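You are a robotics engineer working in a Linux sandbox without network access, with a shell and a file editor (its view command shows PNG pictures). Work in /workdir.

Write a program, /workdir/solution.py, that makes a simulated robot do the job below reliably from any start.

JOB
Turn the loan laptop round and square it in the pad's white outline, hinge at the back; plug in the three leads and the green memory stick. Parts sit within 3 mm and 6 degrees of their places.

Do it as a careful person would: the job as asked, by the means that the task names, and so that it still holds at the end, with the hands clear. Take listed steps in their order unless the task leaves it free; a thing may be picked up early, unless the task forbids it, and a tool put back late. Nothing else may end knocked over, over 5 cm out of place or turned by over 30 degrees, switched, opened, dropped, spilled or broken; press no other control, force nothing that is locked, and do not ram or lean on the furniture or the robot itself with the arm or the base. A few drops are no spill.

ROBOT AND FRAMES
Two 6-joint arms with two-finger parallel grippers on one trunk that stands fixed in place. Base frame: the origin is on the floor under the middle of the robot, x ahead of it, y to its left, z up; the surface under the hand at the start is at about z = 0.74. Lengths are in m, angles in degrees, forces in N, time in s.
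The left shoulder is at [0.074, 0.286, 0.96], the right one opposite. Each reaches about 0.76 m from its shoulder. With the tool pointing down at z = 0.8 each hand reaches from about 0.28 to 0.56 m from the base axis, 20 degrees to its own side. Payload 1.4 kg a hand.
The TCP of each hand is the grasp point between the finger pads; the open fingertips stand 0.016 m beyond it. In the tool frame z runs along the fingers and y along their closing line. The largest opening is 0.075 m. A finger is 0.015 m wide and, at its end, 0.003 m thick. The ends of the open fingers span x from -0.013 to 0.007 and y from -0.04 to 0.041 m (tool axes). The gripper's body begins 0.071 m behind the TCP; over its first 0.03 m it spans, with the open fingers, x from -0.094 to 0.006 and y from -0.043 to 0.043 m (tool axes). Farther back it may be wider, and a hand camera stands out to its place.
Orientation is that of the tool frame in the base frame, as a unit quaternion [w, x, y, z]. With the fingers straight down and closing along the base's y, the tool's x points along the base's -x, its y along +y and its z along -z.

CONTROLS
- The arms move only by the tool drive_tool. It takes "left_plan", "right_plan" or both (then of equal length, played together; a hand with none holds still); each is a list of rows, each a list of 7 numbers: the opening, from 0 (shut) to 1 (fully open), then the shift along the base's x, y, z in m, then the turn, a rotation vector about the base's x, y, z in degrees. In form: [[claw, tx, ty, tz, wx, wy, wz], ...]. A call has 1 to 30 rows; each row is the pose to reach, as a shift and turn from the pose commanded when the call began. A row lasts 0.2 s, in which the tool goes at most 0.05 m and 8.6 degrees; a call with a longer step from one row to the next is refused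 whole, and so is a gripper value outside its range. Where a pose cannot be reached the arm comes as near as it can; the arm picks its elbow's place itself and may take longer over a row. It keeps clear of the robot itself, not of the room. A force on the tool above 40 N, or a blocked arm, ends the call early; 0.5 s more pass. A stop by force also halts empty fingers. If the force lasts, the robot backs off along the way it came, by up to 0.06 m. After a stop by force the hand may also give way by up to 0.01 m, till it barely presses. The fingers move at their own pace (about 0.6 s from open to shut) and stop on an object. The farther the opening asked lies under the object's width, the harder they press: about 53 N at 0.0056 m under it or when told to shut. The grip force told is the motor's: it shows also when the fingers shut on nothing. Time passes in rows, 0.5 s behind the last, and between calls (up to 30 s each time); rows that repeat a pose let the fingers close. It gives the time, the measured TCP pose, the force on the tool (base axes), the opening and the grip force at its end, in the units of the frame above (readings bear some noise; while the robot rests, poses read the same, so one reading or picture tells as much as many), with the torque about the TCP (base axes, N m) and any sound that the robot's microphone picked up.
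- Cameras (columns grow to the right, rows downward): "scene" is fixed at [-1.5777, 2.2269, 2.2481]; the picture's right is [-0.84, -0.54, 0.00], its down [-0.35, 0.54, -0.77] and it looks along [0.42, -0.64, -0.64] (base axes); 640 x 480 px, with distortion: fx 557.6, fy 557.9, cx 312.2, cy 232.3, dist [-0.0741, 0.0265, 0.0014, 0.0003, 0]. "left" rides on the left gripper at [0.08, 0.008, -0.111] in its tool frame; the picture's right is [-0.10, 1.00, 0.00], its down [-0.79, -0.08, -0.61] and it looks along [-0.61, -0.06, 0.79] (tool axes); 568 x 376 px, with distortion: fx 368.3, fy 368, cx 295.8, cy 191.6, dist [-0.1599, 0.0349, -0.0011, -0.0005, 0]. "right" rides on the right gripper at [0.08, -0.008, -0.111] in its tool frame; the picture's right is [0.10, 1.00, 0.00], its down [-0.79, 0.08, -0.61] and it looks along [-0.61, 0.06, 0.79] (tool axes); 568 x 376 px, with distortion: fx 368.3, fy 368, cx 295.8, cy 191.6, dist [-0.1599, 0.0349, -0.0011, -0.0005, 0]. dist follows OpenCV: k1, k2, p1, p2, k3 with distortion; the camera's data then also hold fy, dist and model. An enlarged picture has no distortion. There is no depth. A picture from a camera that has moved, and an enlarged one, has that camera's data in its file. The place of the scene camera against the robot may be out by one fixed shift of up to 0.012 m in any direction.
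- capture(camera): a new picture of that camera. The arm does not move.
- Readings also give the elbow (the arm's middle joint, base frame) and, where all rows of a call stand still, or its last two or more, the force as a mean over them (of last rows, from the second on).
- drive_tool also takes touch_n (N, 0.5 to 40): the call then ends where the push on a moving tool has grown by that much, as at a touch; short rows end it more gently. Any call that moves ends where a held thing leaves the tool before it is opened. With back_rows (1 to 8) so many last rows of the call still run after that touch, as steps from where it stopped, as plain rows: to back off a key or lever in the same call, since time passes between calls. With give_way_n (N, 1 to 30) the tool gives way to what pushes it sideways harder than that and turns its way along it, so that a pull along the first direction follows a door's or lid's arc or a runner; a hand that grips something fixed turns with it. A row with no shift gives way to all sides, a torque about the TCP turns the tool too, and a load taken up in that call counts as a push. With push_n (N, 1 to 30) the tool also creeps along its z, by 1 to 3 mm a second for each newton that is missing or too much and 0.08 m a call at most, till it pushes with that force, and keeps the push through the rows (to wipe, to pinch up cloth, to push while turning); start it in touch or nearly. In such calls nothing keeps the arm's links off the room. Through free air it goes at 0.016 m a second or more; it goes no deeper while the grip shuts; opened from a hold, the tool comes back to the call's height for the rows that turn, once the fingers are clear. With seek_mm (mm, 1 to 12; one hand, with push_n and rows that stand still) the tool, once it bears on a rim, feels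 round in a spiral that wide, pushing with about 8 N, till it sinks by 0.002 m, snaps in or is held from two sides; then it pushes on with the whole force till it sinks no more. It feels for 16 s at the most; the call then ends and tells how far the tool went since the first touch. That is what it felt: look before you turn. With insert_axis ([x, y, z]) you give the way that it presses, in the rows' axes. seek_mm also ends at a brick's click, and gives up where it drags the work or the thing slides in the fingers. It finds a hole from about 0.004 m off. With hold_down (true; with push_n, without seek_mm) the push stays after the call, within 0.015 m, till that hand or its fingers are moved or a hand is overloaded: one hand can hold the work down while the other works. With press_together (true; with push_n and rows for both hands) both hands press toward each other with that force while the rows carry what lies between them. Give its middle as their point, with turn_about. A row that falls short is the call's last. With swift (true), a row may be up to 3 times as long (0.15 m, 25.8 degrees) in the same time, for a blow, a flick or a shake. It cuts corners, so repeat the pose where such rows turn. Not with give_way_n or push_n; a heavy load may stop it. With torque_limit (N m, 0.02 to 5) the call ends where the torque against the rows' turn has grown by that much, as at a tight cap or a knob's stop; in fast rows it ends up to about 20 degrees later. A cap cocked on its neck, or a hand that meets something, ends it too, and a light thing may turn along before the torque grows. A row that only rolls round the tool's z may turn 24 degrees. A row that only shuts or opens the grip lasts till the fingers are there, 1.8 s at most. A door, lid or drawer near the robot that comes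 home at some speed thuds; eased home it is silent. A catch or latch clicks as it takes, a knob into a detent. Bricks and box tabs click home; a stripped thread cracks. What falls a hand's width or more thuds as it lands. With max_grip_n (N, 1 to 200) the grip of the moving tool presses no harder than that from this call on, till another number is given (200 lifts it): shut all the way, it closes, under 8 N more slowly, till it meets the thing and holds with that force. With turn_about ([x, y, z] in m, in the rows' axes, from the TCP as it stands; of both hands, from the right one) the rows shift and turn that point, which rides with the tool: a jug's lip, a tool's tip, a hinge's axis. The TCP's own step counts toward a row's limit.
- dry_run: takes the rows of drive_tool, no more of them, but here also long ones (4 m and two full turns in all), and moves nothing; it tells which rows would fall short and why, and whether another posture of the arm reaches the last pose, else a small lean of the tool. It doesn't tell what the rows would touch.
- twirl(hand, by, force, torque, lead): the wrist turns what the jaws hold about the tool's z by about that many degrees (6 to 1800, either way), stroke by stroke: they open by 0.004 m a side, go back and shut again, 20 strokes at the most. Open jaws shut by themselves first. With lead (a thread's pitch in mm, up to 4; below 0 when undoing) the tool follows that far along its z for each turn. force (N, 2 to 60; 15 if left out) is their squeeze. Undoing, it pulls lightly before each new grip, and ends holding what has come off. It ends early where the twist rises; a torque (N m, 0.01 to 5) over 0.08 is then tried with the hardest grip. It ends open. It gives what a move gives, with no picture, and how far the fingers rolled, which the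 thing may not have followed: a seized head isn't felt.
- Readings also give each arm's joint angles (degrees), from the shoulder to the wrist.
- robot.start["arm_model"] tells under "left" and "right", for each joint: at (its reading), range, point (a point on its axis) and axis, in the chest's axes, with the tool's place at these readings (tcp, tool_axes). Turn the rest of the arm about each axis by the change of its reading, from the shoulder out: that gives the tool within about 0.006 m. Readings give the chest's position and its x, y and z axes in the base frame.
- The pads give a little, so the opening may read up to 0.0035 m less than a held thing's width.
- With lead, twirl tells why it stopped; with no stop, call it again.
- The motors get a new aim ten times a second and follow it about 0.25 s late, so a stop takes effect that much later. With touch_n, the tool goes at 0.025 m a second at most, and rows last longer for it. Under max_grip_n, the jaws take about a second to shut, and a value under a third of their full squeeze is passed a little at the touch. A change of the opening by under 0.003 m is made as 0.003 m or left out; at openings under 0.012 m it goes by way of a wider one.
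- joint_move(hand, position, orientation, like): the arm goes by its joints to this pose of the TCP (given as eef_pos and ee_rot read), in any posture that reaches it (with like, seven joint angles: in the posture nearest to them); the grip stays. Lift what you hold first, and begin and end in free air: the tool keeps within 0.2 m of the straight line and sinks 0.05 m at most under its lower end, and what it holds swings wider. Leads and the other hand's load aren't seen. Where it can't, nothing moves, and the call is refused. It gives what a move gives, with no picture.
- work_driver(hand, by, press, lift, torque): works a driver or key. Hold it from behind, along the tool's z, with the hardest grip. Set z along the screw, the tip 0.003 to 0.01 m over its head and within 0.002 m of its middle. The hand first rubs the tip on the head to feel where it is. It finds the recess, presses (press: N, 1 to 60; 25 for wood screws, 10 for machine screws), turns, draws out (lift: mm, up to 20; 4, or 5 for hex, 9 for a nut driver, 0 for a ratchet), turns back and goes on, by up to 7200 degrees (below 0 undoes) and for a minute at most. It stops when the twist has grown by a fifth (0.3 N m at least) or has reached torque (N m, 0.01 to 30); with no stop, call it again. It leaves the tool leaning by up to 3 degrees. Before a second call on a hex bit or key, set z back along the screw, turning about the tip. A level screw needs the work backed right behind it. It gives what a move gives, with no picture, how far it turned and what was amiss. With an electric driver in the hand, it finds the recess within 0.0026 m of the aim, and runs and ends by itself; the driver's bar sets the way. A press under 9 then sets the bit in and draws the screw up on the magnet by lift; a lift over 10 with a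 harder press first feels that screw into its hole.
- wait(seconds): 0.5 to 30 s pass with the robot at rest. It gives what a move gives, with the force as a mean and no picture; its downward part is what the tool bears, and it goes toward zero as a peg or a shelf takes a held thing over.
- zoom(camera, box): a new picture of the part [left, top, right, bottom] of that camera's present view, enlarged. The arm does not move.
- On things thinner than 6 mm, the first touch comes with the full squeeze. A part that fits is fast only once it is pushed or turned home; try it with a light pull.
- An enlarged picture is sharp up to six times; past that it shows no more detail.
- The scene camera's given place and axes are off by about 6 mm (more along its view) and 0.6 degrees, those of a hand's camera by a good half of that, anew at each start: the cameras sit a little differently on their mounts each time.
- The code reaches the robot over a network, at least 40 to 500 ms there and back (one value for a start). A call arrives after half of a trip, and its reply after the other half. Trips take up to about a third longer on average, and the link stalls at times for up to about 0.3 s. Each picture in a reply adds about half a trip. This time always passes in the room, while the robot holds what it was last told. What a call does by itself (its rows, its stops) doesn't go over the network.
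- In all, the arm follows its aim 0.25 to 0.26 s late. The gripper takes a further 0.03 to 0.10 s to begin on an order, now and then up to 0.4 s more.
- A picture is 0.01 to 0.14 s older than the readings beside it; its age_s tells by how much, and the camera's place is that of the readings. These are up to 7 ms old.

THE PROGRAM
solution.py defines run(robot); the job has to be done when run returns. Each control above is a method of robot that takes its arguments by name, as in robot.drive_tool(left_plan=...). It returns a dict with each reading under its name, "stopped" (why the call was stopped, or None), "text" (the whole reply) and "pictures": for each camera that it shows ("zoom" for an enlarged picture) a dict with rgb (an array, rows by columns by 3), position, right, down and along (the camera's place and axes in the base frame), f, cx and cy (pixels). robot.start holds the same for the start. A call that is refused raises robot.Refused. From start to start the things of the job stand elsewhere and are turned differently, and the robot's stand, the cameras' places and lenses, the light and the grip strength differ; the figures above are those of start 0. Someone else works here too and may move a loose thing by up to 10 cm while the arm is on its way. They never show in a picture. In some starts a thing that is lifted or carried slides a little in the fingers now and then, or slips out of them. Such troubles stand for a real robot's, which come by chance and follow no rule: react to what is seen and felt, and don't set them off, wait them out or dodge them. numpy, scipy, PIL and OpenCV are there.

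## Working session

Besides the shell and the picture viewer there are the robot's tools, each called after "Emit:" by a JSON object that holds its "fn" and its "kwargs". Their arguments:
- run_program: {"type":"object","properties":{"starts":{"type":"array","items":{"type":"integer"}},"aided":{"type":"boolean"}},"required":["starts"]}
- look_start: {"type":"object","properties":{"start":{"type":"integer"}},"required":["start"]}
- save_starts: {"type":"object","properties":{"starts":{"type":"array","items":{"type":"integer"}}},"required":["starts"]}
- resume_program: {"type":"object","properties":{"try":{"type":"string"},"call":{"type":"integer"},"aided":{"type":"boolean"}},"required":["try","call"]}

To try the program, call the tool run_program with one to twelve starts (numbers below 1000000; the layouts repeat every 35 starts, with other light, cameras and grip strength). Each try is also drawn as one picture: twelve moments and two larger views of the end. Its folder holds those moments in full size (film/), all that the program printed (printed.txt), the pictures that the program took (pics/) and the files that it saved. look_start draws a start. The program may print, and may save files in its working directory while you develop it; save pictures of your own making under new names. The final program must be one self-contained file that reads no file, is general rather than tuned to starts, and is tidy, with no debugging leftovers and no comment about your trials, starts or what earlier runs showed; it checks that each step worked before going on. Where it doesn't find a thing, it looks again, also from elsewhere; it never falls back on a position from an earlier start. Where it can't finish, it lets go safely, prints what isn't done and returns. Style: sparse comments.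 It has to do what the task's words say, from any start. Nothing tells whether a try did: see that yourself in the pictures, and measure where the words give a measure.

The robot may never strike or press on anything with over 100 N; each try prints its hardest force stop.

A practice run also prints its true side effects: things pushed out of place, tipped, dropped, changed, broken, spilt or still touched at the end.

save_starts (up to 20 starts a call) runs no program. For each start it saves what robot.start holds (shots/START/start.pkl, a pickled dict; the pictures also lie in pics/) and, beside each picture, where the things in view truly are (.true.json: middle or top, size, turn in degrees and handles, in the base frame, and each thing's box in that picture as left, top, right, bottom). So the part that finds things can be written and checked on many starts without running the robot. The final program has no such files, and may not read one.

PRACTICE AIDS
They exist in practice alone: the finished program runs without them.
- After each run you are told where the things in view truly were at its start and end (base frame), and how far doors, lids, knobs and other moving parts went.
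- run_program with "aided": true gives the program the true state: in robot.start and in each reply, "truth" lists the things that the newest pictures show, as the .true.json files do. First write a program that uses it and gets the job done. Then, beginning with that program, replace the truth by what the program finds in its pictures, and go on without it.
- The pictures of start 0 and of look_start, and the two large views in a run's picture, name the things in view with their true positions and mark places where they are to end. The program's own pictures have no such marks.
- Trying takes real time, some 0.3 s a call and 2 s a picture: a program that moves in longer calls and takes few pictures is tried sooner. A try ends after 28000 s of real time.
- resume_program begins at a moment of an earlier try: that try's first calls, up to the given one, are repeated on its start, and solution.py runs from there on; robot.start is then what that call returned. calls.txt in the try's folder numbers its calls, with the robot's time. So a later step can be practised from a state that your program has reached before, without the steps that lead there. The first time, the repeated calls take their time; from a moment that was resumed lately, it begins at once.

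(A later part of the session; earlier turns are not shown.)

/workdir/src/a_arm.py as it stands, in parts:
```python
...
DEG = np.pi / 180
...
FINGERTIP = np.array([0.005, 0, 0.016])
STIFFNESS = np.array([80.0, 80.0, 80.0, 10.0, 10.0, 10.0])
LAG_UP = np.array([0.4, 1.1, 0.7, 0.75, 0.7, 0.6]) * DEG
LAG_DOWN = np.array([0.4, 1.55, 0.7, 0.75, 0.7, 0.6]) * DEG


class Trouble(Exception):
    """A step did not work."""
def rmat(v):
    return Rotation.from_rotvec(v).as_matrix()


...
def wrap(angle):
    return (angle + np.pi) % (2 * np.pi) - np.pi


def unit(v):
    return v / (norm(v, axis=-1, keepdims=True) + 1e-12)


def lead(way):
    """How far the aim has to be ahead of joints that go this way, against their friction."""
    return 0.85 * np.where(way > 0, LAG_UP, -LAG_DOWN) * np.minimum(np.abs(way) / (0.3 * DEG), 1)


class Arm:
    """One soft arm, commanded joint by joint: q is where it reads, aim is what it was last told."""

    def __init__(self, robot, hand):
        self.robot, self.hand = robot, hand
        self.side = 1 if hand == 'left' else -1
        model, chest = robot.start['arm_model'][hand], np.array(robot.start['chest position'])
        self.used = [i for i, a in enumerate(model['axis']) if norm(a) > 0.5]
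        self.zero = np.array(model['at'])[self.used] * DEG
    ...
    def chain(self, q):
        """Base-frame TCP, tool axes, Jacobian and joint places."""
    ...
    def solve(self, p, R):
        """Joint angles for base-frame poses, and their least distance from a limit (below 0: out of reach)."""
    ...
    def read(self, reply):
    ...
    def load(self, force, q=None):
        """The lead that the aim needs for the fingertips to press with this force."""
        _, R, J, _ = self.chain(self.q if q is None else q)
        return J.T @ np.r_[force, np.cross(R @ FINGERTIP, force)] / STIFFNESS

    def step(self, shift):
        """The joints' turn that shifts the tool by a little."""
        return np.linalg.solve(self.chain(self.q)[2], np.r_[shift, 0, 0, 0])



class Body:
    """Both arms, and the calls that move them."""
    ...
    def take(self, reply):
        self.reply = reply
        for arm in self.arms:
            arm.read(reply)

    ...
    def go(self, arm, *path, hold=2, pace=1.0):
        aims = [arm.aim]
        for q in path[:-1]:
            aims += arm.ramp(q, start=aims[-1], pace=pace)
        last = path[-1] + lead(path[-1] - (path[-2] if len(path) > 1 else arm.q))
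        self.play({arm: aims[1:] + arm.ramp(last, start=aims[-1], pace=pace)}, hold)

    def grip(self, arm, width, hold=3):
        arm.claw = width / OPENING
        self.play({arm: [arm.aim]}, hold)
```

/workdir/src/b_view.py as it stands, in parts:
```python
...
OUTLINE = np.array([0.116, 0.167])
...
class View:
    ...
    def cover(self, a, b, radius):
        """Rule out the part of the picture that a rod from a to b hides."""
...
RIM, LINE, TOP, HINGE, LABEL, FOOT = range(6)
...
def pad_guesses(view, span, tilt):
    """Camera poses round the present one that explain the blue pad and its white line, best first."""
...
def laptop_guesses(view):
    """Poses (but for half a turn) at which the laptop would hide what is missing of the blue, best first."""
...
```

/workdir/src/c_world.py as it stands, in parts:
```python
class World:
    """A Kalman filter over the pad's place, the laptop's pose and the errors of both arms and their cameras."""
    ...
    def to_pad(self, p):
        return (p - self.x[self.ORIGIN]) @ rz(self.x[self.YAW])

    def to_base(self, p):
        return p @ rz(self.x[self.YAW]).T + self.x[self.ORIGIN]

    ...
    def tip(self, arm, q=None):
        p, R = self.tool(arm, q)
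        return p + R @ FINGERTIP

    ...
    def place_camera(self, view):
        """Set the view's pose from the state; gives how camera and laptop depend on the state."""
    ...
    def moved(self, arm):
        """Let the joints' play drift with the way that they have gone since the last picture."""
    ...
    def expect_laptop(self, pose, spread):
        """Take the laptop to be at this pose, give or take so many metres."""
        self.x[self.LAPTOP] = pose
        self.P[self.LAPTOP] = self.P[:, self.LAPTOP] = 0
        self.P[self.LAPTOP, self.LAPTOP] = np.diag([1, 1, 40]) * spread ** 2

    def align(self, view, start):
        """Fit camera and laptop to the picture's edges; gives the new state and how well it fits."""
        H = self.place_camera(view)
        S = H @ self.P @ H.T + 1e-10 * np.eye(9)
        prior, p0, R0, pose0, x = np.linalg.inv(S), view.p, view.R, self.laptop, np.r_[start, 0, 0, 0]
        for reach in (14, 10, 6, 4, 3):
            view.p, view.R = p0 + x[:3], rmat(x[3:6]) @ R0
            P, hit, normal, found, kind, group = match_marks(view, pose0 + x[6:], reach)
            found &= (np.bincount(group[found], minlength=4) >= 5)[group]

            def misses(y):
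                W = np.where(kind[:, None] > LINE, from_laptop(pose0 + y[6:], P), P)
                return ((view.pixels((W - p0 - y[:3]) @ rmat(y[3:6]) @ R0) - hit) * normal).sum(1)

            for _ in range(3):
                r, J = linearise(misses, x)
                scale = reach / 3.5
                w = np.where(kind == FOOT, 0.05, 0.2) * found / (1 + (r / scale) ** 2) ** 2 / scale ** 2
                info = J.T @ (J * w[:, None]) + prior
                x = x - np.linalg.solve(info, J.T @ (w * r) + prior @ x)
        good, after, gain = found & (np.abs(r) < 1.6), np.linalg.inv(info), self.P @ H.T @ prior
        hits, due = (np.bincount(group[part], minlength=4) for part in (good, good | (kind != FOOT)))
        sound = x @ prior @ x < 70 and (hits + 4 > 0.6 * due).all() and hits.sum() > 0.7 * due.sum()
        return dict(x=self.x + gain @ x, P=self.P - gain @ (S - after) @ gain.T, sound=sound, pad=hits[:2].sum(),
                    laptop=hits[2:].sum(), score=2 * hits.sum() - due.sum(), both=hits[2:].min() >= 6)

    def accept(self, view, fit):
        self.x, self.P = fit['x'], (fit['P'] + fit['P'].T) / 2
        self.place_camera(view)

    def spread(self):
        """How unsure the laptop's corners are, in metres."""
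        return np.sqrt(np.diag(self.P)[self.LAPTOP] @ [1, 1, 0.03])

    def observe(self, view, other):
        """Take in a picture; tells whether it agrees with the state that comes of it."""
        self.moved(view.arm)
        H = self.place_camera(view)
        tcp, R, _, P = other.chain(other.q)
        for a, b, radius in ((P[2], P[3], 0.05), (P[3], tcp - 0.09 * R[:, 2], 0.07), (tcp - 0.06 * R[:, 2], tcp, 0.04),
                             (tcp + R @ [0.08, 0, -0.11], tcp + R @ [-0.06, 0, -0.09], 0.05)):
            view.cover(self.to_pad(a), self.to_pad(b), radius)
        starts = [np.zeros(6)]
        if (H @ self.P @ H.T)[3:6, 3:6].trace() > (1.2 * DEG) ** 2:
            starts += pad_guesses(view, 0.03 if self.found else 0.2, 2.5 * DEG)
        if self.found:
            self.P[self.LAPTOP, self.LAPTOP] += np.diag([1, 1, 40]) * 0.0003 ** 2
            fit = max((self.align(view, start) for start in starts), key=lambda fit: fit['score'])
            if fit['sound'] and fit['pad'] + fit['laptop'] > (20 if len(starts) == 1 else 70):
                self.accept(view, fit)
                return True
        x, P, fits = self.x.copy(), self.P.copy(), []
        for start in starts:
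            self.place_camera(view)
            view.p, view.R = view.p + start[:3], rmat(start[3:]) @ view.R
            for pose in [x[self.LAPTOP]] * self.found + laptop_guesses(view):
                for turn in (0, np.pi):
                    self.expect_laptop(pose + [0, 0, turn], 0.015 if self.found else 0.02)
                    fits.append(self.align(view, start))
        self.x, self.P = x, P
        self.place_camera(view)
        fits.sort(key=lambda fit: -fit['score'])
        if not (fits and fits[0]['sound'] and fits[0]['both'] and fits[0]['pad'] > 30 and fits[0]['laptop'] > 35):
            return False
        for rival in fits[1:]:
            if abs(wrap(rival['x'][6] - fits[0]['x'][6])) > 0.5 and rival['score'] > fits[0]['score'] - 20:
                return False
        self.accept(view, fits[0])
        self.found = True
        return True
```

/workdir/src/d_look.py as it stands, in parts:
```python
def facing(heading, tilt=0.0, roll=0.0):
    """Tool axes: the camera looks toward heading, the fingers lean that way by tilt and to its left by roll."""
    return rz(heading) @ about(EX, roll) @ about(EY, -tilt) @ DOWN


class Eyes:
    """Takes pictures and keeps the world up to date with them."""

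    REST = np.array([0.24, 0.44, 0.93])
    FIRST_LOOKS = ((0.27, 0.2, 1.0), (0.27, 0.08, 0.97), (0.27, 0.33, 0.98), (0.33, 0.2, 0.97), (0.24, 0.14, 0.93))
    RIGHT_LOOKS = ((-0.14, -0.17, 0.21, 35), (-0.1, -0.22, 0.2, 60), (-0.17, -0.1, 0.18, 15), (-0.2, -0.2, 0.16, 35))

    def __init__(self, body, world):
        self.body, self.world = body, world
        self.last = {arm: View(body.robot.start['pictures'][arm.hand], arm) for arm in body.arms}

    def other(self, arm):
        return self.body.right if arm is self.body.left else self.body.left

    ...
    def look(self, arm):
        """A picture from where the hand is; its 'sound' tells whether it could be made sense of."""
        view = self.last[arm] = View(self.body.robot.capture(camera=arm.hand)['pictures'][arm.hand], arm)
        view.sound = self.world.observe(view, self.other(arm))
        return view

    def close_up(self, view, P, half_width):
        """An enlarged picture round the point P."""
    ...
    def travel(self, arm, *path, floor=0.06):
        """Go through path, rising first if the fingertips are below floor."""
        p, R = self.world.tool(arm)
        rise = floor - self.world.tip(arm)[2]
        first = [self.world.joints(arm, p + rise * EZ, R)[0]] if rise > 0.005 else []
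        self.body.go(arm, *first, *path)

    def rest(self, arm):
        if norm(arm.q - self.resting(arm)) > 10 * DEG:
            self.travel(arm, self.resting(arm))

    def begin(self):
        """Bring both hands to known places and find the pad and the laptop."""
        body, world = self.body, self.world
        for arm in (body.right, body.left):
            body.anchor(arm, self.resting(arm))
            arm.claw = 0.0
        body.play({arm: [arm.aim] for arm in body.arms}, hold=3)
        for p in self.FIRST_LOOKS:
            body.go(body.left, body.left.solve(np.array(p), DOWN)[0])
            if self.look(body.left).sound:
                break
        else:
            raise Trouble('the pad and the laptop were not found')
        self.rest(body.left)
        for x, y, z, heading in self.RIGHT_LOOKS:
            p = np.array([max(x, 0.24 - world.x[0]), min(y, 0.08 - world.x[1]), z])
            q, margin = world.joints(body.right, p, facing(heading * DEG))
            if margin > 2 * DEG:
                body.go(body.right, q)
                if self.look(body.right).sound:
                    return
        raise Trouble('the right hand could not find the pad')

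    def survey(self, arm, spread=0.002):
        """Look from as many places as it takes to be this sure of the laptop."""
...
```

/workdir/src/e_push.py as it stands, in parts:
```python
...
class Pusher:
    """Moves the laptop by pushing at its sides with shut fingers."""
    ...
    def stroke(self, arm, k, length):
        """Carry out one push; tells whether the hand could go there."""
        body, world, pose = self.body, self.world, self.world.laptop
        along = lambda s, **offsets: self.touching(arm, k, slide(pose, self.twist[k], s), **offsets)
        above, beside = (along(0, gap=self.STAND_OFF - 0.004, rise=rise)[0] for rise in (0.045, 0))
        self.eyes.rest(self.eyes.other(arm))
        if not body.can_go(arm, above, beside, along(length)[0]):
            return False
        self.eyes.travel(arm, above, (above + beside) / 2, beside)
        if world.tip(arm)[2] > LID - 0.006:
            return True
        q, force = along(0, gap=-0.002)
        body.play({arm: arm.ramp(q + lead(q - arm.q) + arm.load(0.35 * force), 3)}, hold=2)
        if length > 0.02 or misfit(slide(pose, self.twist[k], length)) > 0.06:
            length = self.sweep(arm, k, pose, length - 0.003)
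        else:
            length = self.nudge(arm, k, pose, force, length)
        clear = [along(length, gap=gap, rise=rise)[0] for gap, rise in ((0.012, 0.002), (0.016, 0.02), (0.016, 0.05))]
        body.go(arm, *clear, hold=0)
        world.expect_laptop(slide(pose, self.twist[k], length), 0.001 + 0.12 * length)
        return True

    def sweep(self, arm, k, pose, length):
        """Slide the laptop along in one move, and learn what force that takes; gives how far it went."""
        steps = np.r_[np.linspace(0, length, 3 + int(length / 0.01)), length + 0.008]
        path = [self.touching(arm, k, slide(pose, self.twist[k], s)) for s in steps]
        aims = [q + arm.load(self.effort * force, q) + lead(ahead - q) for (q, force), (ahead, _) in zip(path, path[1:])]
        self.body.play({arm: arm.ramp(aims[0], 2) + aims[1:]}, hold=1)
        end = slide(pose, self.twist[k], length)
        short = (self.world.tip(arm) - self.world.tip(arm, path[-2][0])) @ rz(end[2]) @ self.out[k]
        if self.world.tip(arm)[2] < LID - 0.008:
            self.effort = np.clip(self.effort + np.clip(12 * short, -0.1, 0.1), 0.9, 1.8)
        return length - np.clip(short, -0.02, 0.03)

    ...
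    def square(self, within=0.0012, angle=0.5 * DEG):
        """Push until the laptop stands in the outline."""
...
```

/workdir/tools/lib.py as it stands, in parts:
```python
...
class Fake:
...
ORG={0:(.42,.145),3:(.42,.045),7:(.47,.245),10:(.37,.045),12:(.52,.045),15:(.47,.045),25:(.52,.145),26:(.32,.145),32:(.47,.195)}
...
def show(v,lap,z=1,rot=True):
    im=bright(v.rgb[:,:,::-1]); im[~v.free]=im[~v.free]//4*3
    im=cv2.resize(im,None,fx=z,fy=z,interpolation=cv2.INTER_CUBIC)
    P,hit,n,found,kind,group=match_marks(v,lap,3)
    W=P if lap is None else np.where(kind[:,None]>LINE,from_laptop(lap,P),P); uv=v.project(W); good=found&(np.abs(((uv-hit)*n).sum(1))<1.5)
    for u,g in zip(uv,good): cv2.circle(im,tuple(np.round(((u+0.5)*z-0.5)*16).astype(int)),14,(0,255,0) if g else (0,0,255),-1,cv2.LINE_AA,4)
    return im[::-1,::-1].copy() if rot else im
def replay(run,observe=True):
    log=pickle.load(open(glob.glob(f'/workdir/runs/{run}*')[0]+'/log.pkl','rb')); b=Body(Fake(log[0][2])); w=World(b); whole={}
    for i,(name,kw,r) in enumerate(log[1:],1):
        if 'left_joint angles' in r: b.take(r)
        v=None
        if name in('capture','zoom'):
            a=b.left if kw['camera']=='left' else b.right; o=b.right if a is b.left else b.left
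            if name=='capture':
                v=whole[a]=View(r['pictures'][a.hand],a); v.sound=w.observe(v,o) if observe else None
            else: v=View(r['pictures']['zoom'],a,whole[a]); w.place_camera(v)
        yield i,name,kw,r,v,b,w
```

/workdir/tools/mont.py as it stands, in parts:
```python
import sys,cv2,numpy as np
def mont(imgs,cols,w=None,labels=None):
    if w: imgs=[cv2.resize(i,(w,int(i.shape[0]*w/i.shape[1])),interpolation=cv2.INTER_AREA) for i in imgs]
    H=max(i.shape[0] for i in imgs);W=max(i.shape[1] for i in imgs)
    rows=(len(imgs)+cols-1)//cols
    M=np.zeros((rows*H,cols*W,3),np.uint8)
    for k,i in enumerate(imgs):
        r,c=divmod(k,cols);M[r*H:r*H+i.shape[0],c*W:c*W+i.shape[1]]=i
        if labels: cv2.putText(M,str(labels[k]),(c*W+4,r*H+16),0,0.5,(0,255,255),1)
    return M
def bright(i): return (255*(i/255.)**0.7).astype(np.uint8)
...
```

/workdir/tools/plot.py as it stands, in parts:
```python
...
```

Emit:
{"fn": "run_program", "kwargs": {"starts": [12,7], "aided": true}}

```text
start 12: the program ran to its end; ended at 324 s after 145 calls; force stops 0; side effects: none; picture: runs/017_start12/film.png
truly, at the start (base frame, m): loan laptop middle [0.531, 0.08, 0.751], turned 74.0 degrees; black power plug middle [0.674, -0.258, 0.746], turned 0.0 degrees; yellow network plug middle [0.536, -0.249, 0.746], turned -2.0 degrees; white screen plug middle [0.489, -0.281, 0.745], turned 4.0 degrees; green memory stick middle [0.396, -0.25, 0.745], turned -16.0 degrees; loan laptop lid middle [0.532, 0.08, 0.764], turned to -0.0 degrees (shut 0.0, open 110.0)
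truly, at the end (base frame, m): loan laptop middle [0.521, 0.045, 0.751], turned -90.0 degrees; black power plug middle [0.674, -0.258, 0.746], turned 0.0 degrees; yellow network plug middle [0.536, -0.249, 0.746], turned -2.0 degrees; white screen plug middle [0.489, -0.281, 0.745], turned 4.0 degrees; green memory stick middle [0.396, -0.25, 0.745], turned -16.0 degrees; loan laptop lid middle [0.519, 0.045, 0.764], turned to -0.0 degrees (shut 0.0, open 110.0); white screen lead middle [0.642, -0.42, 0.743]
truly, parts that move: loan laptop lid turns from 0 (shut) to 110 (open) degrees: -0 at the start, -0 to -0 on the way, -0 at the end
[ 10.6  35.3 164.4] [515.5  44.7 741.4]
call 8 est [ 10.6  35.3 164.4] 1.1 true (array([11., 35.]), 164.0) 1.15
     right [-110.  133.] [4.2 0. ] 104.0 -> [-43.4  60.6 145.4]
     swept 88.5 tip [-125.8  131.     5.3] [-119.5  128.4   17.1]
call 16 est [-30.5  59.7 147.3] 1.4 true (array([-30.,  57.]), 147.0) 1.25
     left [ 110. -133.] [-4.2  0. ] 156.0 -> [ 30.2  -5.2 118.8]
     swept 160.1 tip [ 119.1 -135.3    9.6] [ 119.1 -129.1    9.5]
call 25 est [ 22.1  -3.7 117. ] 0.8 true (array([22., -4.]), 117.0) 1.17
     right [-110.  133.] [3.8 0.8] 156.0 -> [-10.8  74.1  86. ]
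     swept 150.1 tip [-109.2  133.8    6.6] [-123.5  128.4   17.5]
call 34 est [ 1.8 66.1 90.9] 1.2 true (array([ 1., 66.]), 91.0) 1.2
     left [110.  -99.8] [-4.6  0. ] 156.0 -> [-21.3 -40.8  64.7]
     swept 173.0 tip [115.1 -97.4   8. ] [ 105.2 -101.2   24.2]
call 43 est [-7.7 -5.2 70.4] 1.1 true (array([-8., -5.]), 71.0) 1.2
     left [-110.  133.] [3.8 0.8] 130.0 -> [17.8 60.8 44.5]
     swept 121.1 tip [-118.   140.2   -0. ] [-119.8  134.1   12.2]
call 51 est [23.5 51.9 48. ] 0.9 true (array([24., 52.]), 48.0) 1.27
     right [ -82. -161.] [-0.9  4.4] 104.0 -> [-33.9 101.4  27.6]
     swept 91.7 tip [ -84.9 -168.9   -0.8] [ -78.1 -168.4   17. ]
call 60 est [-16.9  96.4  31.1] 1.6 true (array([-17.,  96.]), 31.0) 1.37
     left [ 82. 161.] [ 0.  -4.9] 156.0 -> [ 22.9 -17.9   7.3]
     swept 159.7 tip [ 84.6 171.3   7.7] [ 83.  169.6  12. ]
call 69 est [ 14.1 -13.4   1.6] 0.9 true (array([ 14., -13.]), 2.0) 1.29
     right [ -41. -161.] [-1.   4.9] 15.1 -> [11.3 -0.  -0.7]
     nudged 15.0 14 tip [ -44.7 -161.3    5.1]
call 94 est [11.9  2.  -0.2] 0.8 true (array([12.,  2.]), 0.0) 1.29
     left [110.   33.2] [-5.4 -1.1] 10.2 -> [ 1.8 -0.   0. ]
     nudged 11.9 4 tip [122.8  37.1   1.1]
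call 107 est [ 1.5 -0.1  2. ] 0.9 true (array([2., 0.]), 2.0) 1.29
     right [ 110. -133.] [-4.2  0. ] 6.7 -> [-2.3 -0.2  0.7]
     nudged 6.1 8 tip [ 124.2 -133.9    5.6]
call 129 est [-3.2  0.3  0.3] 0.9 true (array([-3.,  0.]), 0.0) 1.29
     left [-110.    33.2] [5.4 0. ] 3.4 -> [0.1 0.3 0. ]
     nudged 4.7 8 tip [-126.8   35.1    9.2]
END call 145 est [ 0.3  0.2 -0.3] 0.8 true (array([1., 0.]), 0.0)

start 7: the program crashed; ended at 18 s after 8 calls; force stops 0; side effects: none; picture: runs/017_start7/film.png
truly, at the start (base frame, m): loan laptop middle [0.482, 0.454, 0.751], turned 124.0 degrees; black power plug middle [0.624, -0.051, 0.746], turned 4.0 degrees; yellow network plug middle [0.479, -0.036, 0.746], turned -8.0 degrees; white screen plug middle [0.427, -0.076, 0.745], turned -6.0 degrees; green memory stick middle [0.385, -0.127, 0.745], turned 20.0 degrees; loan laptop lid middle [0.483, 0.455, 0.764], turned to -0.0 degrees (shut 0.0, open 110.0); white screen lead middle [0.586, -0.213, 0.743]
truly, at the end (base frame, m): loan laptop middle [0.482, 0.454, 0.751], turned 124.0 degrees; black power plug middle [0.624, -0.051, 0.746], turned 4.0 degrees; yellow network plug middle [0.479, -0.036, 0.746], turned -8.0 degrees; white screen plug middle [0.427, -0.076, 0.745], turned -6.0 degrees; green memory stick middle [0.385, -0.127, 0.745], turned 20.0 degrees; loan laptop lid middle [0.483, 0.455, 0.764], turned to -0.0 degrees (shut 0.0, open 110.0); yellow network lead middle [0.624, -0.141, 0.743]; white screen lead middle [0.586, -0.213, 0.743]
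truly, parts that move: loan laptop lid turns from 0 (shut) to 110 (open) degrees: -0 at the start, -0 to -0 on the way, -0 at the end
Traceback (most recent call last):
  File "solution.py", line 1039, in run
    try: go(robot)
         ~~^^^^^^^
  File "solution.py", line 1046, in go
    e.begin(); print(w.laptop*[1000, 1000, 1/DEG], mm(w.x[:3]))
    ~~~~~~~^^
  File "solution.py", line 835, in begin
    raise Trouble('the right hand could not find the pad')
<run_path>.Trouble: the right hand could not find the pad
```

```bash
cd /workdir && head -22 runs/017_start12/printed.txt;  head -22 runs/017_start7/printed.txt; sed -i "s/^for run in .*/for run in ('017_start12','017_start7'):/; s/016_start12/017_start12/" tools/t_lag.py; ./py tools/t_lag.py
```

```text
[ 10.6  35.3 164.4] [515.5  44.7 741.4]
call 8 est [ 10.6  35.3 164.4] 1.1 true (array([11., 35.]), 164.0) 1.15
     right [-110.  133.] [4.2 0. ] 104.0 -> [-43.4  60.6 145.4]
     swept 88.5 tip [-125.8  131.     5.3] [-119.5  128.4   17.1]
call 16 est [-30.5  59.7 147.3] 1.4 true (array([-30.,  57.]), 147.0) 1.25
     left [ 110. -133.] [-4.2  0. ] 156.0 -> [ 30.2  -5.2 118.8]
     swept 160.1 tip [ 119.1 -135.3    9.6] [ 119.1 -129.1    9.5]
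call 25 est [ 22.1  -3.7 117. ] 0.8 true (array([22., -4.]), 117.0) 1.17
     right [-110.  133.] [3.8 0.8] 156.0 -> [-10.8  74.1  86. ]
     swept 150.1 tip [-109.2  133.8    6.6] [-123.5  128.4   17.5]
call 34 est [ 1.8 66.1 90.9] 1.2 true (array([ 1., 66.]), 91.0) 1.2
     left [110.  -99.8] [-4.6  0. ] 156.0 -> [-21.3 -40.8  64.7]
     swept 173.0 tip [115.1 -97.4   8. ] [ 105.2 -101.2   24.2]
call 43 est [-7.7 -5.2 70.4] 1.1 true (array([-8., -5.]), 71.0) 1.2
     left [-110.  133.] [3.8 0.8] 130.0 -> [17.8 60.8 44.5]
     swept 121.1 tip [-118.   140.2   -0. ] [-119.8  134.1   12.2]
call 51 est [23.5 51.9 48. ] 0.9 true (array([24., 52.]), 48.0) 1.27
     right [ -82. -161.] [-0.9  4.4] 104.0 -> [-33.9 101.4  27.6]
     swept 91.7 tip [ -84.9 -168.9   -0.8] [ -78.1 -168.4   17. ]
call 60 est [-16.9  96.4  31.1] 1.6 true (array([-17.,  96.]), 31.0) 1.37
     left [ 82. 161.] [ 0.  -4.9] 156.0 -> [ 22.9 -17.9   7.3]
     swept 159.7 tip [ 84.6 171.3   7.7] [ 83.  169.6  12. ]
Traceback (most recent call last):
  File "solution.py", line 1039, in run
    try: go(robot)
         ~~^^^^^^^
  File "solution.py", line 1046, in go
    e.begin(); print(w.laptop*[1000, 1000, 1/DEG], mm(w.x[:3]))
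    ~~~~~~~^^
  File "solution.py", line 835, in begin
    raise Trouble('the right hand could not find the pad')
<run_path>.Trouble: the right hand could not find the pad
/workdir/tools/t_lag.py:29: RuntimeWarning: Mean of empty slice.
  print(j,sg,len(d),'mean %.2f sd %.2f fit %.2f %+.3f*t sd %.2f  t %.1f..%.1f'%(d[:,3].mean(),d[:,3].std(),*c,(d[:,3]-X@c).std(),d[:,2].min(),d[:,2].max()), [round(d[(d[:,5]==k)&(d[:,4]==1),3].mean(),2) for k in range(5) if ((d[:,5]==k)&(d[:,4]==1)).any()])
numpy/_core/_methods.py:144: RuntimeWarning: invalid value encountered in scalar divide
  ret = ret.dtype.type(ret / rcount)
numpy/_core/_methods.py:222: RuntimeWarning: Degrees of freedom <= 0 for slice
  ret = _var(a, axis=axis, dtype=dtype, out=out, ddof=ddof,
numpy/_core/_methods.py:180: RuntimeWarning: invalid value encountered in divide
  arrmean = um.true_divide(arrmean, div, out=arrmean,
numpy/_core/_methods.py:214: RuntimeWarning: invalid value encountered in scalar divide
  ret = ret.dtype.type(ret / rcount)
0 1 22 mean 0.10 sd 0.15 fit 0.10 +0.000*t sd 0.15  t 0.0..0.0 [(0.15)]
0 -1 16 mean -0.26 sd 0.29 fit -0.26 +0.000*t sd 0.29  t 0.0..0.0 [(-0.16)]
1 1 14 mean 1.04 sd 0.35 fit 1.95 -0.100*t sd 0.33  t 6.8..11.0 [(1.07)]
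1 -1 19 mean -1.07 sd 0.42 fit -0.36 -0.110*t sd 0.27  t 3.5..10.8 [(-1.0)]
2 1 21 mean 0.69 sd 0.51 fit -3.17 +1.005*t sd 0.44  t 3.5..4.5 [(0.58)]
2 -1 13 mean -0.96 sd 0.33 fit -1.86 +0.240*t sd 0.33  t 3.2..4.1 [(-0.97)]
3 1 16 mean 0.55 sd 0.37 fit 0.75 +0.453*t sd 0.36  t -0.6..-0.2 [(0.69)]
3 -1 20 mean -0.55 sd 0.33 fit -0.55 +0.022*t sd 0.33  t -0.5..0.4 [(-0.63)]
Traceback (most recent call last):
  File "/workdir/tools/t_lag.py", line 29, in <module>
    print(j,sg,len(d),'mean %.2f sd %.2f fit %.2f %+.3f*t sd %.2f  t %.1f..%.1f'%(d[:,3].mean(),d[:,3].std(),*c,(d[:,3]-X@c).std(),d[:,2].min(),d[:,2].max()), [round(d[(d[:,5]==k)&(d[:,4]==1),3].mean(),2) for k in range(5) if ((d[:,5]==k)&(d[:,4]==1)).any()])
                                                                                                                                   ~~~~~~~~~~^^
ValueError: zero-size array to reduction operation minimum which has no identity
```

```bash
cd /workdir && cat > tools/t1.py <<'E'
from lib import *
ims=[]
for i,name,kw,r,v,b,w in replay('017_start7'):
    if v is not None:
        print(i,v.sound,w.laptop*[1000,1000,1/DEG],w.x[:3]*1000); ims.append(show(v,w.laptop))
        if not v.sound:
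            H=w.place_camera(v); print(np.sqrt(np.diag(H@w.P@H.T))*np.r_[[1000]*3,[1/DEG]*3,1000,1000,1/DEG])
            for st in [np.zeros(6)]+pad_guesses(v,0.03,2.5*DEG):
                f=w.align(v,st); print(st*np.r_[[1000]*3,[1/DEG]*3],{k:f[k] for k in f if k not in 'xP'}); ims.append(show(v,f['x'][4:7]))
cv2.imwrite('view/a.png',mont(ims,3))
E
./py tools/t1.py
```

```text
5 True [  13.   208.3 -145.5] [468.2 239.9 741.1]
8 False [  13.   208.3 -145.5] [468.2 239.9 741.1]
[9.1 9.4 7.8 2.4 2.3 3.  0.9 1.4 0.5]
[0. 0. 0. 0. 0. 0.] {'sound': np.False_, 'pad': (216), 'laptop': (5), 'score': (175), 'both': np.False_}
[-5.1  9.2  5.1 -0.1 -1.5 -1.5] {'sound': np.False_, 'pad': (216), 'laptop': (7), 'score': (177), 'both': np.False_}
```

View /workdir/view/a.png

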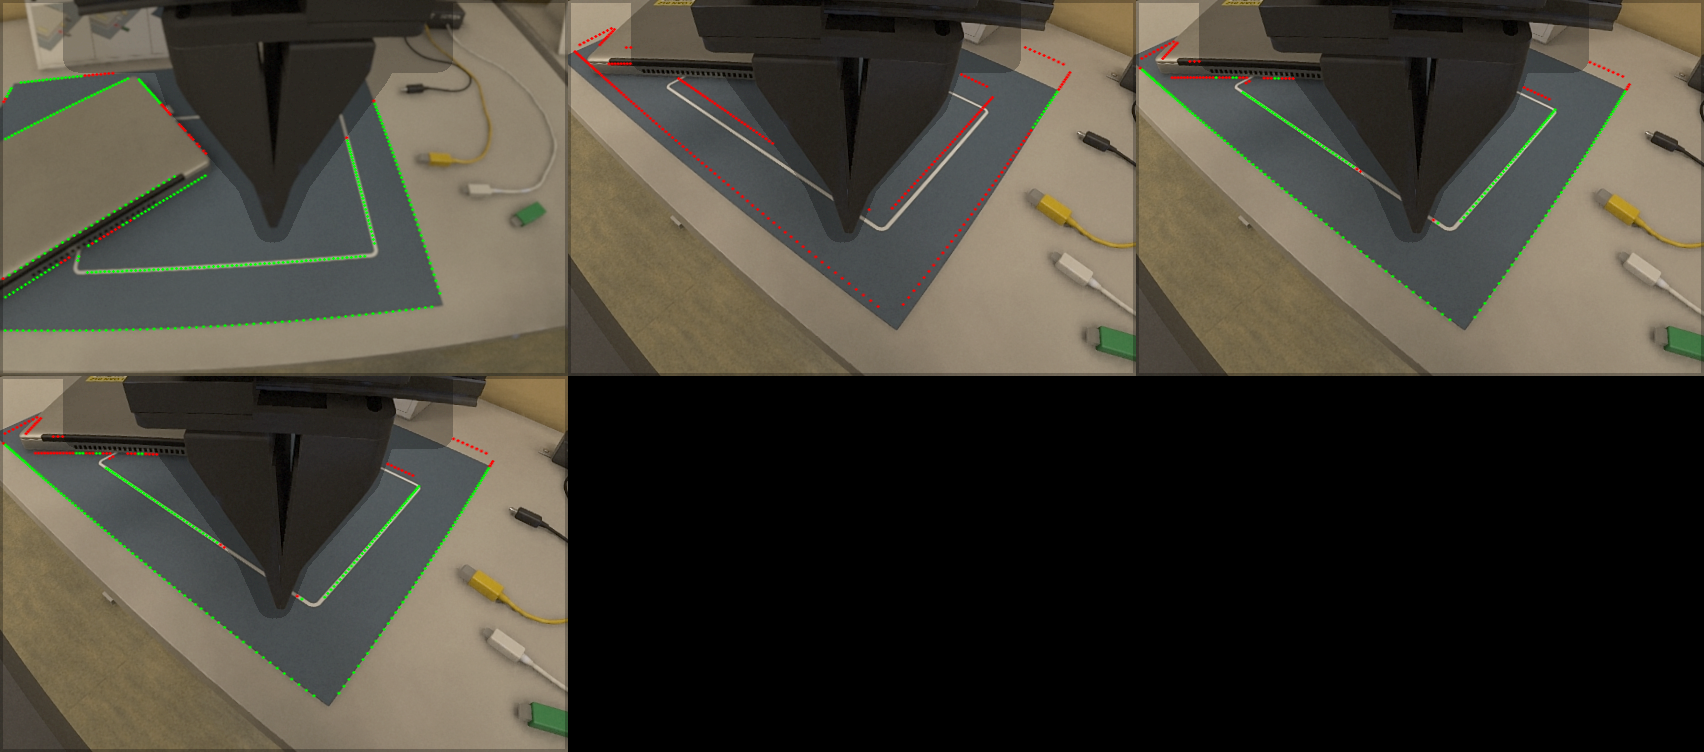

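```bash
cd /workdir && python3 - <<'E'
s=open('src/c_world.py').read()
s=s.replace('''    def align(self, view, start):''','''    def align(self, view, start, with_laptop=True):''')
s=s.replace('''        for reach in (14, 10, 6, 4, 3):''','''        info = None
        for reach in (14, 14, 10, 6, 4, 3):''')
s=s.replace('''            found &= (np.bincount(group[found], minlength=4) >= 5)[group]
''','''            wanted = with_laptop | (kind <= LINE)
            found &= wanted & (np.bincount(group[found], minlength=4) >= 5)[group]
''')
s=s.replace('''                w = np.where(kind == FOOT, 0.05, 0.2) * found / (1 + (r / scale) ** 2) ** 2 / scale ** 2
''','''                slack = 0 if info is None or reach < 6 else 4 * (J @ np.linalg.inv(info) * J).sum(1)
                w = np.where(kind == FOOT, 0.05, 0.2) * found / (1 + r ** 2 / (scale ** 2 + slack)) ** 2 / scale ** 2
''')
s=s.replace("for part in (good, good | (kind != FOOT)))","for part in (good, good | wanted & (kind != FOOT)))")
a=s.index("    def observe(")
s=s[:a]+'''    def observe(self, view, other):
        """Take in a picture. Its 'placed' tells whether the pad was made out, its 'sound' whether the laptop was too."""
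        self.moved(view.arm)
        H = self.place_camera(view)
        tcp, R, _, P = other.chain(other.q)
        for a, b, radius in ((P[2], P[3], 0.05), (P[3], tcp - 0.09 * R[:, 2], 0.07), (tcp - 0.06 * R[:, 2], tcp, 0.04),
                             (tcp + R @ [0.08, 0, -0.11], tcp + R @ [-0.06, 0, -0.09], 0.05)):
            view.cover(self.to_pad(a), self.to_pad(b), radius)
        starts = [np.zeros(6)]
        if (H @ self.P @ H.T)[3:6, 3:6].trace() > (1.2 * DEG) ** 2:
            starts += pad_guesses(view, 0.03 if self.found else 0.2, 2.5 * DEG)
        self.P[self.LAPTOP, self.LAPTOP] += np.diag([1, 1, 40]) * 0.0003 ** 2
        fit = self.found and self.track(view, starts, True) or self.search(view, starts)
        view.sound = bool(fit)
        fit = fit or self.found and self.track(view, starts, False)
        view.placed = bool(fit)
        if fit:
            self.x, self.P, self.found = fit['x'], (fit['P'] + fit['P'].T) / 2, True
        self.place_camera(view)

    def track(self, view, starts, with_laptop):
        fit = max((self.align(view, start, with_laptop) for start in starts), key=lambda fit: fit['score'])
        return fit['sound'] and fit['pad'] + fit['laptop'] > (20 if len(starts) == 1 else 70) and fit

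    def search(self, view, starts):
        """Look for the laptop anywhere on the pad, and either way round."""
        x, P, fits = self.x.copy(), self.P.copy(), []
        for start in starts:
            self.place_camera(view)
            view.p, view.R = view.p + start[:3], rmat(start[3:]) @ view.R
            for pose in [x[self.LAPTOP]] * self.found + laptop_guesses(view):
                for turn in (0, np.pi):
                    self.expect_laptop(pose + [0, 0, turn], 0.015 if self.found else 0.02)
                    fits.append(self.align(view, start))
        self.x, self.P = x, P
        fits.sort(key=lambda fit: -fit['score'])
        if not (fits and fits[0]['sound'] and fits[0]['both'] and fits[0]['pad'] > 30 and fits[0]['laptop'] > 35):
            return None
        rivals = [fit['score'] for fit in fits if abs(wrap(fit['x'][6] - fits[0]['x'][6])) > 0.5]
        return max(rivals, default=-np.inf) < fits[0]['score'] - 20 and fits[0]
'''
a=s.index("    def accept("); b=s.index("    def spread(")
s=s[:a]+s[b:]
open('src/c_world.py','w').write(s)

s=open('src/d_look.py').read()
s=s.replace('''        """A picture from where the hand is; its 'sound' tells whether it could be made sense of."""
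''','')
s=s.replace("        view.sound = self.world.observe(view, self.other(arm))","        self.world.observe(view, self.other(arm))")
a=s.index("        for x, y, z, heading in self.RIGHT_LOOKS:"); b=s.index("        raise Trouble('the right hand could not find")
s=s[:a]+'''        corner = world.to_base(np.r_[-OUTLINE, 0])
        for p in np.array(self.RIGHT_LOOKS):
            p[1] += min(corner[1], 0.0)
            body.go(body.right, body.right.solve(p, facing(np.arctan2(corner[1] + 0.06 - p[1], corner[0] + 0.12 - p[0])))[0])
            if self.look(body.right).placed:
                return
'''+s[b:]
s=s.replace("((-0.14, -0.17, 0.21, 35), (-0.1, -0.22, 0.2, 60), (-0.17, -0.1, 0.18, 15), (-0.2, -0.2, 0.16, 35))","((0.28, -0.03, 0.93), (0.33, -0.1, 0.92), (0.24, 0.03, 0.91), (0.25, -0.12, 0.95))")
open('src/d_look.py','w').write(s)

s=open('src/a_arm.py').read()
a=s.index("def lead("); b=s.index("class Arm:")
s=s[:a]+s[b:]
s=s.replace('''LAG_UP = np.array([0.4, 1.1, 0.7, 0.75, 0.7, 0.6]) * DEG
LAG_DOWN = np.array([0.4, 1.55, 0.7, 0.75, 0.7, 0.6]) * DEG
''','''LAG = np.array([0.25, 0.7, 0.75, 0.6, 0.62, 0.55]) * DEG
''')
s=s.replace('''    def step(self, shift):''','''    def lag(self, q):
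        """How far friction holds each joint back; the shoulder's grows with its load."""
        return LAG + np.eye(6)[1] * 0.7 * DEG * max(np.sin(q[1]), 0)

    def lead(self, q, way):
        """How far the aim has to be ahead of joints that come to q this way."""
        return 0.95 * self.lag(q) * np.clip(way / (0.3 * DEG), -1, 1)

    def step(self, shift):''')
s=s.replace("last = path[-1] + lead(path[-1] - ","last = path[-1] + arm.lead(path[-1], path[-1] - ")
open('src/a_arm.py','w').write(s)
s=open('src/e_push.py').read()
s=s.replace("q + lead(q - arm.q)","q + arm.lead(q, q - arm.q)").replace("+ lead(ahead - q)","+ arm.lead(q, ahead - q)")
open('src/e_push.py','w').write(s)
s=open('tools/lib.py').read()
s=s.replace("v.sound=w.observe(v,o) if observe else None","v.sound=v.placed=None; observe and w.observe(v,o)")
open('tools/lib.py','w').write(s)
E
cat > tools/t1.py <<'E'
from lib import *
for run in ('017_start7','017_start12','016_start26'):
  for i,name,kw,r,v,b,w in replay(run):
    if v is not None:
        T={t['name']:t for t in r['truth']}; L=T.get('loan laptop')
        print(i,v.arm.hand,v.sound,v.placed,w.laptop*[1000,1000,1/DEG],w.x[:3]*1000,L and ((np.array(L['centre'][:2])-ORG[int(run[9:])])*1000,L['yaw']+90))
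E
./py tools/t1.py
```

```text
5 left True True [  13.   208.3 -145.5] [468.2 239.9 741.1] (array([ 12., 209.]), 214.0)
8 right False True [  12.8  207.8 -145.3] [476.3 239.2 741. ] (array([ 12., 209.]), 214.0)
5 left True True [ 10.5  35.5 164.3] [508.7  40.9 741.2] (array([11., 35.]), 164.0)
8 right True True [ 10.6  35.3 164.4] [515.5  44.7 741.4] (array([11., 35.]), 164.0)
16 right True True [-30.5  59.8 147.3] [516.   45.6 741.4] (array([-30.,  57.]), 147.0)
25 left True True [ 22.1  -3.7 117. ] [513.9  44.8 741.6] (array([22., -4.]), 117.0)
34 right True True [ 1.8 66.1 90.9] [516.   47.9 741.6] (array([ 1., 66.]), 91.0)
43 left True True [-7.7 -5.2 70.4] [515.8  47.9 741.5] (array([-8., -5.]), 71.0)
51 left True True [23.6 51.9 48. ] [514.9  48.2 741.7] (array([24., 52.]), 48.0)
60 right True True [-16.3  96.7  31.1] [515.4  48.6 741.8] (array([-17.,  96.]), 31.0)
69 left True True [ 14.1 -13.4   1.6] [515.5  47.8 742.1] (array([ 14., -13.]), 2.0)
91 right True True [12.   2.6 -0.2] [516.2  48.6 742. ] (array([12.,  2.]), 0.0)
94 right True True [11.8  2.2 -0.1] [516.5  48.9 741.9] (array([12.,  2.]), 0.0)
107 left True True [ 1.4 -0.1  2.1] [516.3  49.  741.9] (array([2., 0.]), 2.0)
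123 right True True [-3.3 -0.   0.2] [516.6  49.2 741.9] (array([-3.,  0.]), 0.0)
126 right True True [-3.1  0.   0.2] [516.7  49.3 741.9] (array([-3.,  0.]), 0.0)
129 right True True [-3.3  0.2  0.3] [517.   49.7 742.1] (array([-3.,  0.]), 0.0)
145 left True True [ 0.3  0.2 -0.3] [516.9  49.8 742.1] (array([1., 0.]), 0.0)
5 left True True [  1.5 175.3  51.4] [316.9 139.1 740.7] (array([  1., 174.]), 52.0)
8 right True True [  1.1 174.5  51.5] [319.3 145.3 740.9] (array([  1., 174.]), 52.0)
16 left True True [-34.4 136.3  33.7] [316.8 148.3 742.2] (array([-34., 137.]), 34.0)
18 left False False [-34.4 136.3  33.7] [316.8 148.3 742.2] (array([-34., 137.]), 34.0)
20 left True True [-34.5 136.5  33.7] [318.  147.8 741.8] (array([-34., 137.]), 34.0)
27 left True True [ 4.8 29.2  7.6] [320.  147.6 742.3] (array([ 4., 29.]), 8.0)
34 left True True [7.4 2.5 2.3] [320.2 147.6 742.2] (array([7., 2.]), 2.0)
47 left True True [-0.8  3.7  0.1] [320.2 147.8 742.2] (array([-1.,  3.]), 0.0)
49 left True True [-0.6  3.1 -0.1] [319.4 147.6 742.4] (array([-1.,  3.]), 0.0)
58 left True True [-0.7  0.6 -0. ] [319.3 147.7 742.6] (array([-1.,  1.]), 0.0)
```

```bash
cd /workdir && cat > tools/dbg.py <<'E'


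import pickle, time, os
np.set_printoptions(precision=1, suppress=True, linewidth=200)
LOG = []
class Spy:
    def __init__(s, robot): s._r = robot; s.start = robot.start; s.Refused = robot.Refused; s.n = 0; s.truth = {}; s.w = None; LOG.append(('start', None, robot.start))
    def __getattr__(s, name):
        if name.startswith('__'): raise AttributeError(name)
        def call(**kw):
            r = getattr(s._r, name)(**kw); s.n += 1
            for t in r.get('truth') or []: s.truth[t['name']] = t
            LOG.append((name, kw, r)); return r
        return call
def dump(): pickle.dump(LOG, open('log.pkl', 'wb'))
def mm(v): return np.round(np.asarray(v)*1000, 1)
def snap(robot, name, b, w, **extra):
    pickle.dump(dict(start=robot.start, n=robot.n, truth=robot.truth, x=w.x, P=w.P, reply=b.reply, extra=extra,
                     arms=[(a.aim, a.claw, w.seen_at[a]) for a in b.arms]), open(f'snap_{name}.pkl', 'wb'))
    print('SNAP', name, robot.n)
def restore(robot, path):
    s = pickle.load(open(path, 'rb')); robot.start = s['start']; robot.n = s['n']; robot.truth = s['truth']
    b = Body(robot); w = World(b); e = Eyes(b, w); w.x[:len(s['x'])] = s['x']; w.P[:len(s['x']), :len(s['x'])] = s['P']; w.found = True; b.take(s['reply'])
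    for a, (aim, claw, seen) in zip(b.arms, s['arms']): a.aim, a.claw, w.seen_at[a] = aim, claw, seen
    LOG[0] = ('start', path, s['start'])
    return b, w, e, s['extra']
def origin(w): return np.r_[np.round((w.x[:2]-[0.02, 0.045])/0.05)*0.05+[0.02, 0.045], 0.741]
def lapt(robot, w):
    t = robot.truth.get('loan laptop')
    return (mm(t['centre'][:2]-origin(w)[:2]), t['yaw']+90) if t else None
def run(robot):
    robot = Spy(robot)
    try: go(robot)
    finally: dump()
E
python3 - <<'E'
s=open('/workdir/tools/e10.py').read()
s=s[s.index('def go('):]
open('/workdir/tools/e10.py','w').write(s)
s=open('/workdir/tools/lib.py').read()
s=s.replace("b=Body(Fake(log[0][2])); w=World(b); whole={}\n    for i,(name,kw,r) in enumerate(log[1:],1):","""b=Body(Fake(log[0][2])); w=World(b); whole={}; n0=0
    if log[0][1]:
        s=pickle.load(open(log[0][1],'rb')); n=len(s['x']); w.x[:n]=s['x']; w.P[:n,:n]=s['P']; w.found=True; b.take(s['reply']); n0=s['n']
        for a,(aim,claw,seen) in zip(b.arms,s['arms']): a.aim,a.claw,w.seen_at[a]=aim,claw,seen
    for i,(name,kw,r) in enumerate(log[1:],n0+1):""")
open('/workdir/tools/lib.py','w').write(s)
E
cat > tools/e11.py <<'E'
NAMES = ('black power plug', 'yellow network plug', 'white screen plug', 'green memory stick')
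def go(robot):
    b = Body(robot); w = World(b); e = Eyes(b, w); p = Pusher(e); A = b.right
    e.begin(); p.square(); e.rest(b.left); e.survey(A); print(mm(w.laptop), lapt(robot, w))
    snap(robot, 'square', b, w)
    b.grip(A, 0.075)
    for x in (0.056, -0.048):
        for tilt, dy, z in ((30, -0.045, 0.03), (45, -0.03, 0.035)):
            R = facing(np.pi/2, tilt*DEG); e.travel(A, w.reach(A, np.array([x, -0.161+dy, z]), R), floor=0.03); v = e.look(A); print('port', robot.n, v.sound)
            for dx in (0.026, -0.026): e.close_up(v, np.array([x+dx, -0.161, 0.01]), 0.018)
    for name in NAMES:
        t = robot.truth[name]; c = np.array(t['centre'])-origin(w); print(name, robot.n, mm(c), t['yaw'])
        for heading, tilt in ((90, -5), (0, -15), (0, 20), (40, 10)):
            R = facing(heading*DEG, tilt*DEG); cam = R @ [0.08, -0.008, -0.111]; axis = R @ unit(np.array([-0.68, 0.06, 0.73]))
            try: q = w.reach(A, c-0.19*axis-cam+R@FINGERTIP, R)
            except Trouble: print('no', heading, tilt); continue
            if w.tip(A, q)[2] < 0.02: print('low'); continue
            e.travel(A, q); v = e.look(A); e.close_up(v, c, 0.036); print(robot.n, v.sound, v.placed)
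E
./build tools/dbg.py tools/e11.py
```

```text
(no output)
```

Emit:
{"fn": "run_program", "kwargs": {"starts": [18], "aided": true}}

```text
start 18: the program crashed; ended at 207 s after 123 calls; force stops 0; side effects: none; picture: runs/018_start18/film.png
truly, at the start (base frame, m): loan laptop middle [0.415, 0.28, 0.751], turned -95.0 degrees; black power plug middle [0.493, -0.189, 0.746], turned -2.0 degrees; yellow network plug middle [0.422, -0.13, 0.746], turned 0.0 degrees; white screen plug middle [0.349, -0.139, 0.745], turned 7.0 degrees; white screen lead middle [0.495, -0.3, 0.743]; yellow network lead middle [0.537, -0.251, 0.743]; loan laptop lid middle [0.414, 0.281, 0.764], turned to -0.0 degrees (shut 0.0, open 110.0); black power lead middle [0.586, -0.23, 0.743]
truly, at the end (base frame, m): loan laptop middle [0.37, 0.145, 0.751], turned -90.0 degrees; yellow network plug middle [0.422, -0.13, 0.746], turned 0.0 degrees; white screen plug middle [0.349, -0.139, 0.745], turned 7.0 degrees; green memory stick middle [0.204, -0.16, 0.745], turned 33.0 degrees; white screen lead middle [0.495, -0.3, 0.743]; yellow network lead middle [0.537, -0.251, 0.743]; loan laptop lid middle [0.369, 0.145, 0.764], turned to -0.0 degrees (shut 0.0, open 110.0)
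truly, parts that move: loan laptop lid turns from 0 (shut) to 110 (open) degrees: -0 at the start, -0 to -0 on the way, -0 at the end
[ 0.4  0.6 -0.8] (array([-0., -0.]), 0.0)
SNAP square 85
port 88 False
port 92 True
port 96 False
port 100 True
black power plug 102 [ 123. -334.    5.] -2.0
105 False False
108 False False
low
low
yellow network plug 108 [  52. -275.    5.] 0.0
111 False False
114 True True
low
low
white screen plug 114 [ -21. -284.    4.] 7.0
117 False False
120 True True
low
low
green memory stick 120 [-166. -305.    4.] 33.0
Traceback (most recent call last):
  File "solution.py", line 1056, in run
    try: go(robot)
         ~~^^^^^^^
  File "solution.py", line 1075, in go
    e.travel(A, q); v = e.look(A); e.close_up(v, c, 0.036); print(robot.n, v.sound, v.placed)
    ~~~~~~~~^^^^^^
  File "solution.py", line 812, in travel
    self.body.go(arm, *first, *path)
    ~~~~~~~~~~~~^^^^^^^^^^^^^^^^^^^^
  File "solution.py", line 202, in go
    self.play({arm: aims[1:] + arm.ramp(last, start=aims[-1], pace=pace)}, hold)
    ~~~~~~~~~^^^^^^^^^^^^^^^^^^^^^^^^^^^^^^^^^^^^^^^^^^^^^^^^^^^^^^^^^^^^^^^^^^^
  File "solution.py", line 191, in play
    self.anchor(arm, np.clip(arm.q, arm.limits[:, 0] + DEG, arm.limits[:, 1] - DEG))
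    ~~~~~~~~~~~^^^^^^^^^^^^^^^^^^^^^^^^^^^^^^^^^^^^^^^^^^^^^^^^^^^^^^^^^^^^^^^^^^^^^
  File "solution.py", line 174, in anchor
    self.take(self.robot.joint_move(hand=arm.hand, position=p.tolist(), orientation=turn.tolist(),
              ~~~~~~~~~~~~~~~~~~~~~^^^^^^^^^^^^^^^^^^^^^^^^^^^^^^^^^^^^^^^^^^^^^^^^^^^^^^^^^^^^^^^
  File "solution.py", line 1034, in call
    r = getattr(s._r, name)(**kw); s.n += 1
Refused: it found no way there; nothing moved
```

```bash
cd /workdir && cat > tools/t1.py <<'E'
from lib import *
ims=[];zs=[]
for i,name,kw,r,v,b,w in replay('018'):
    if name=='capture':
        T={t['name']:t for t in r['truth']}; L=T.get('loan laptop')
        if i<86: print(i,v.arm.hand,v.sound,v.placed,w.laptop*[1000,1000,1/DEG],w.spread()*1000,L and ((np.array(L['centre'][:2])-ORG[18])*1000,L['yaw']+90))
        if i>82: ims.append(show(v,w.laptop))
    if name=='zoom': zs.append(bright(v.rgb[::-1,::-1,::-1].copy()))
print(r['text'][:600])
cv2.imwrite('view/a.png',mont(ims,3)); cv2.imwrite('view/b.png',mont(zs,3))
E
./py tools/t1.py; tail -3 runs/018*/calls.txt
```

```text
5 left True True [ 44.8 135.6  -5. ] 0.9808598709875154 (array([ 45., 135.]), -5.0)
8 right True True [ 44.9 135.5  -5. ] 0.9710668734492232 (array([ 45., 135.]), -5.0)
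17 left True True [21.4 15.9 -2.7] 0.7079750511769827 (array([21., 16.]), -3.0)
25 left True True [-2.  17.7 -1.1] 0.9861487966291117 (array([-2., 18.]), -1.0)
43 left True True [-1.9  1.4 -0.6] 1.0429022695943615 (array([-2.,  1.]), -1.0)
46 left True True [-1.8  1.5 -0.6] 0.7627731682250359 (array([-2.,  1.]), -1.0)
56 left True True [1.1 1.5 0.4] 0.8727623469722562 (array([1., 2.]), 0.0)
66 left True True [0.7 1.5 0.2] 0.7138020830852952 (array([0., 1.]), 0.0)
81 left True True [0.6 1.1 0.1] 0.661589502348469 (array([0., 0.]), 0.0)
85 right True True [0.5 0.9 0.1] 0.726951049921931 (array([0., 0.]), 0.0)
clock: 206.8
left_eef_pos: [0.2412, 0.4399, 0.9305]
left_ee_rot: [-0.003, -0.003, 1.0, 0.0]
left_wrist_force: [1.9, 0.6, 0.9]
left_torque: [-0.05, 0.0, 0.04]
left_finger_gap: 0.0
left_gripper_force: 41.9
left_joint angles: [-31.8, 0.0, 0.0, 116.0, 64.3, 90.1, -31.5]
left_elbow: [0.077, 0.3112, 1.224]
right_eef_pos: [0.2207, -0.1977, 0.8022]
right_ee_rot: [-0.051, -0.607, 0.793, -0.012]
right_wrist_force: [-0.3, -0.2, -0.9]
right_torque: [0.08, 0.01, -0.06]
right_finger_gap: 0.0747
right_gripper_force: 0.1
right_joint angles: [40.8, 11.9, 0.0, 137.8, 36.2, 91.0, -34.0]
right_elbow: [0.116, -0.2
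120 202.2 s zoom
121 205.8 s drive_tool
122 206.8 s drive_tool
```

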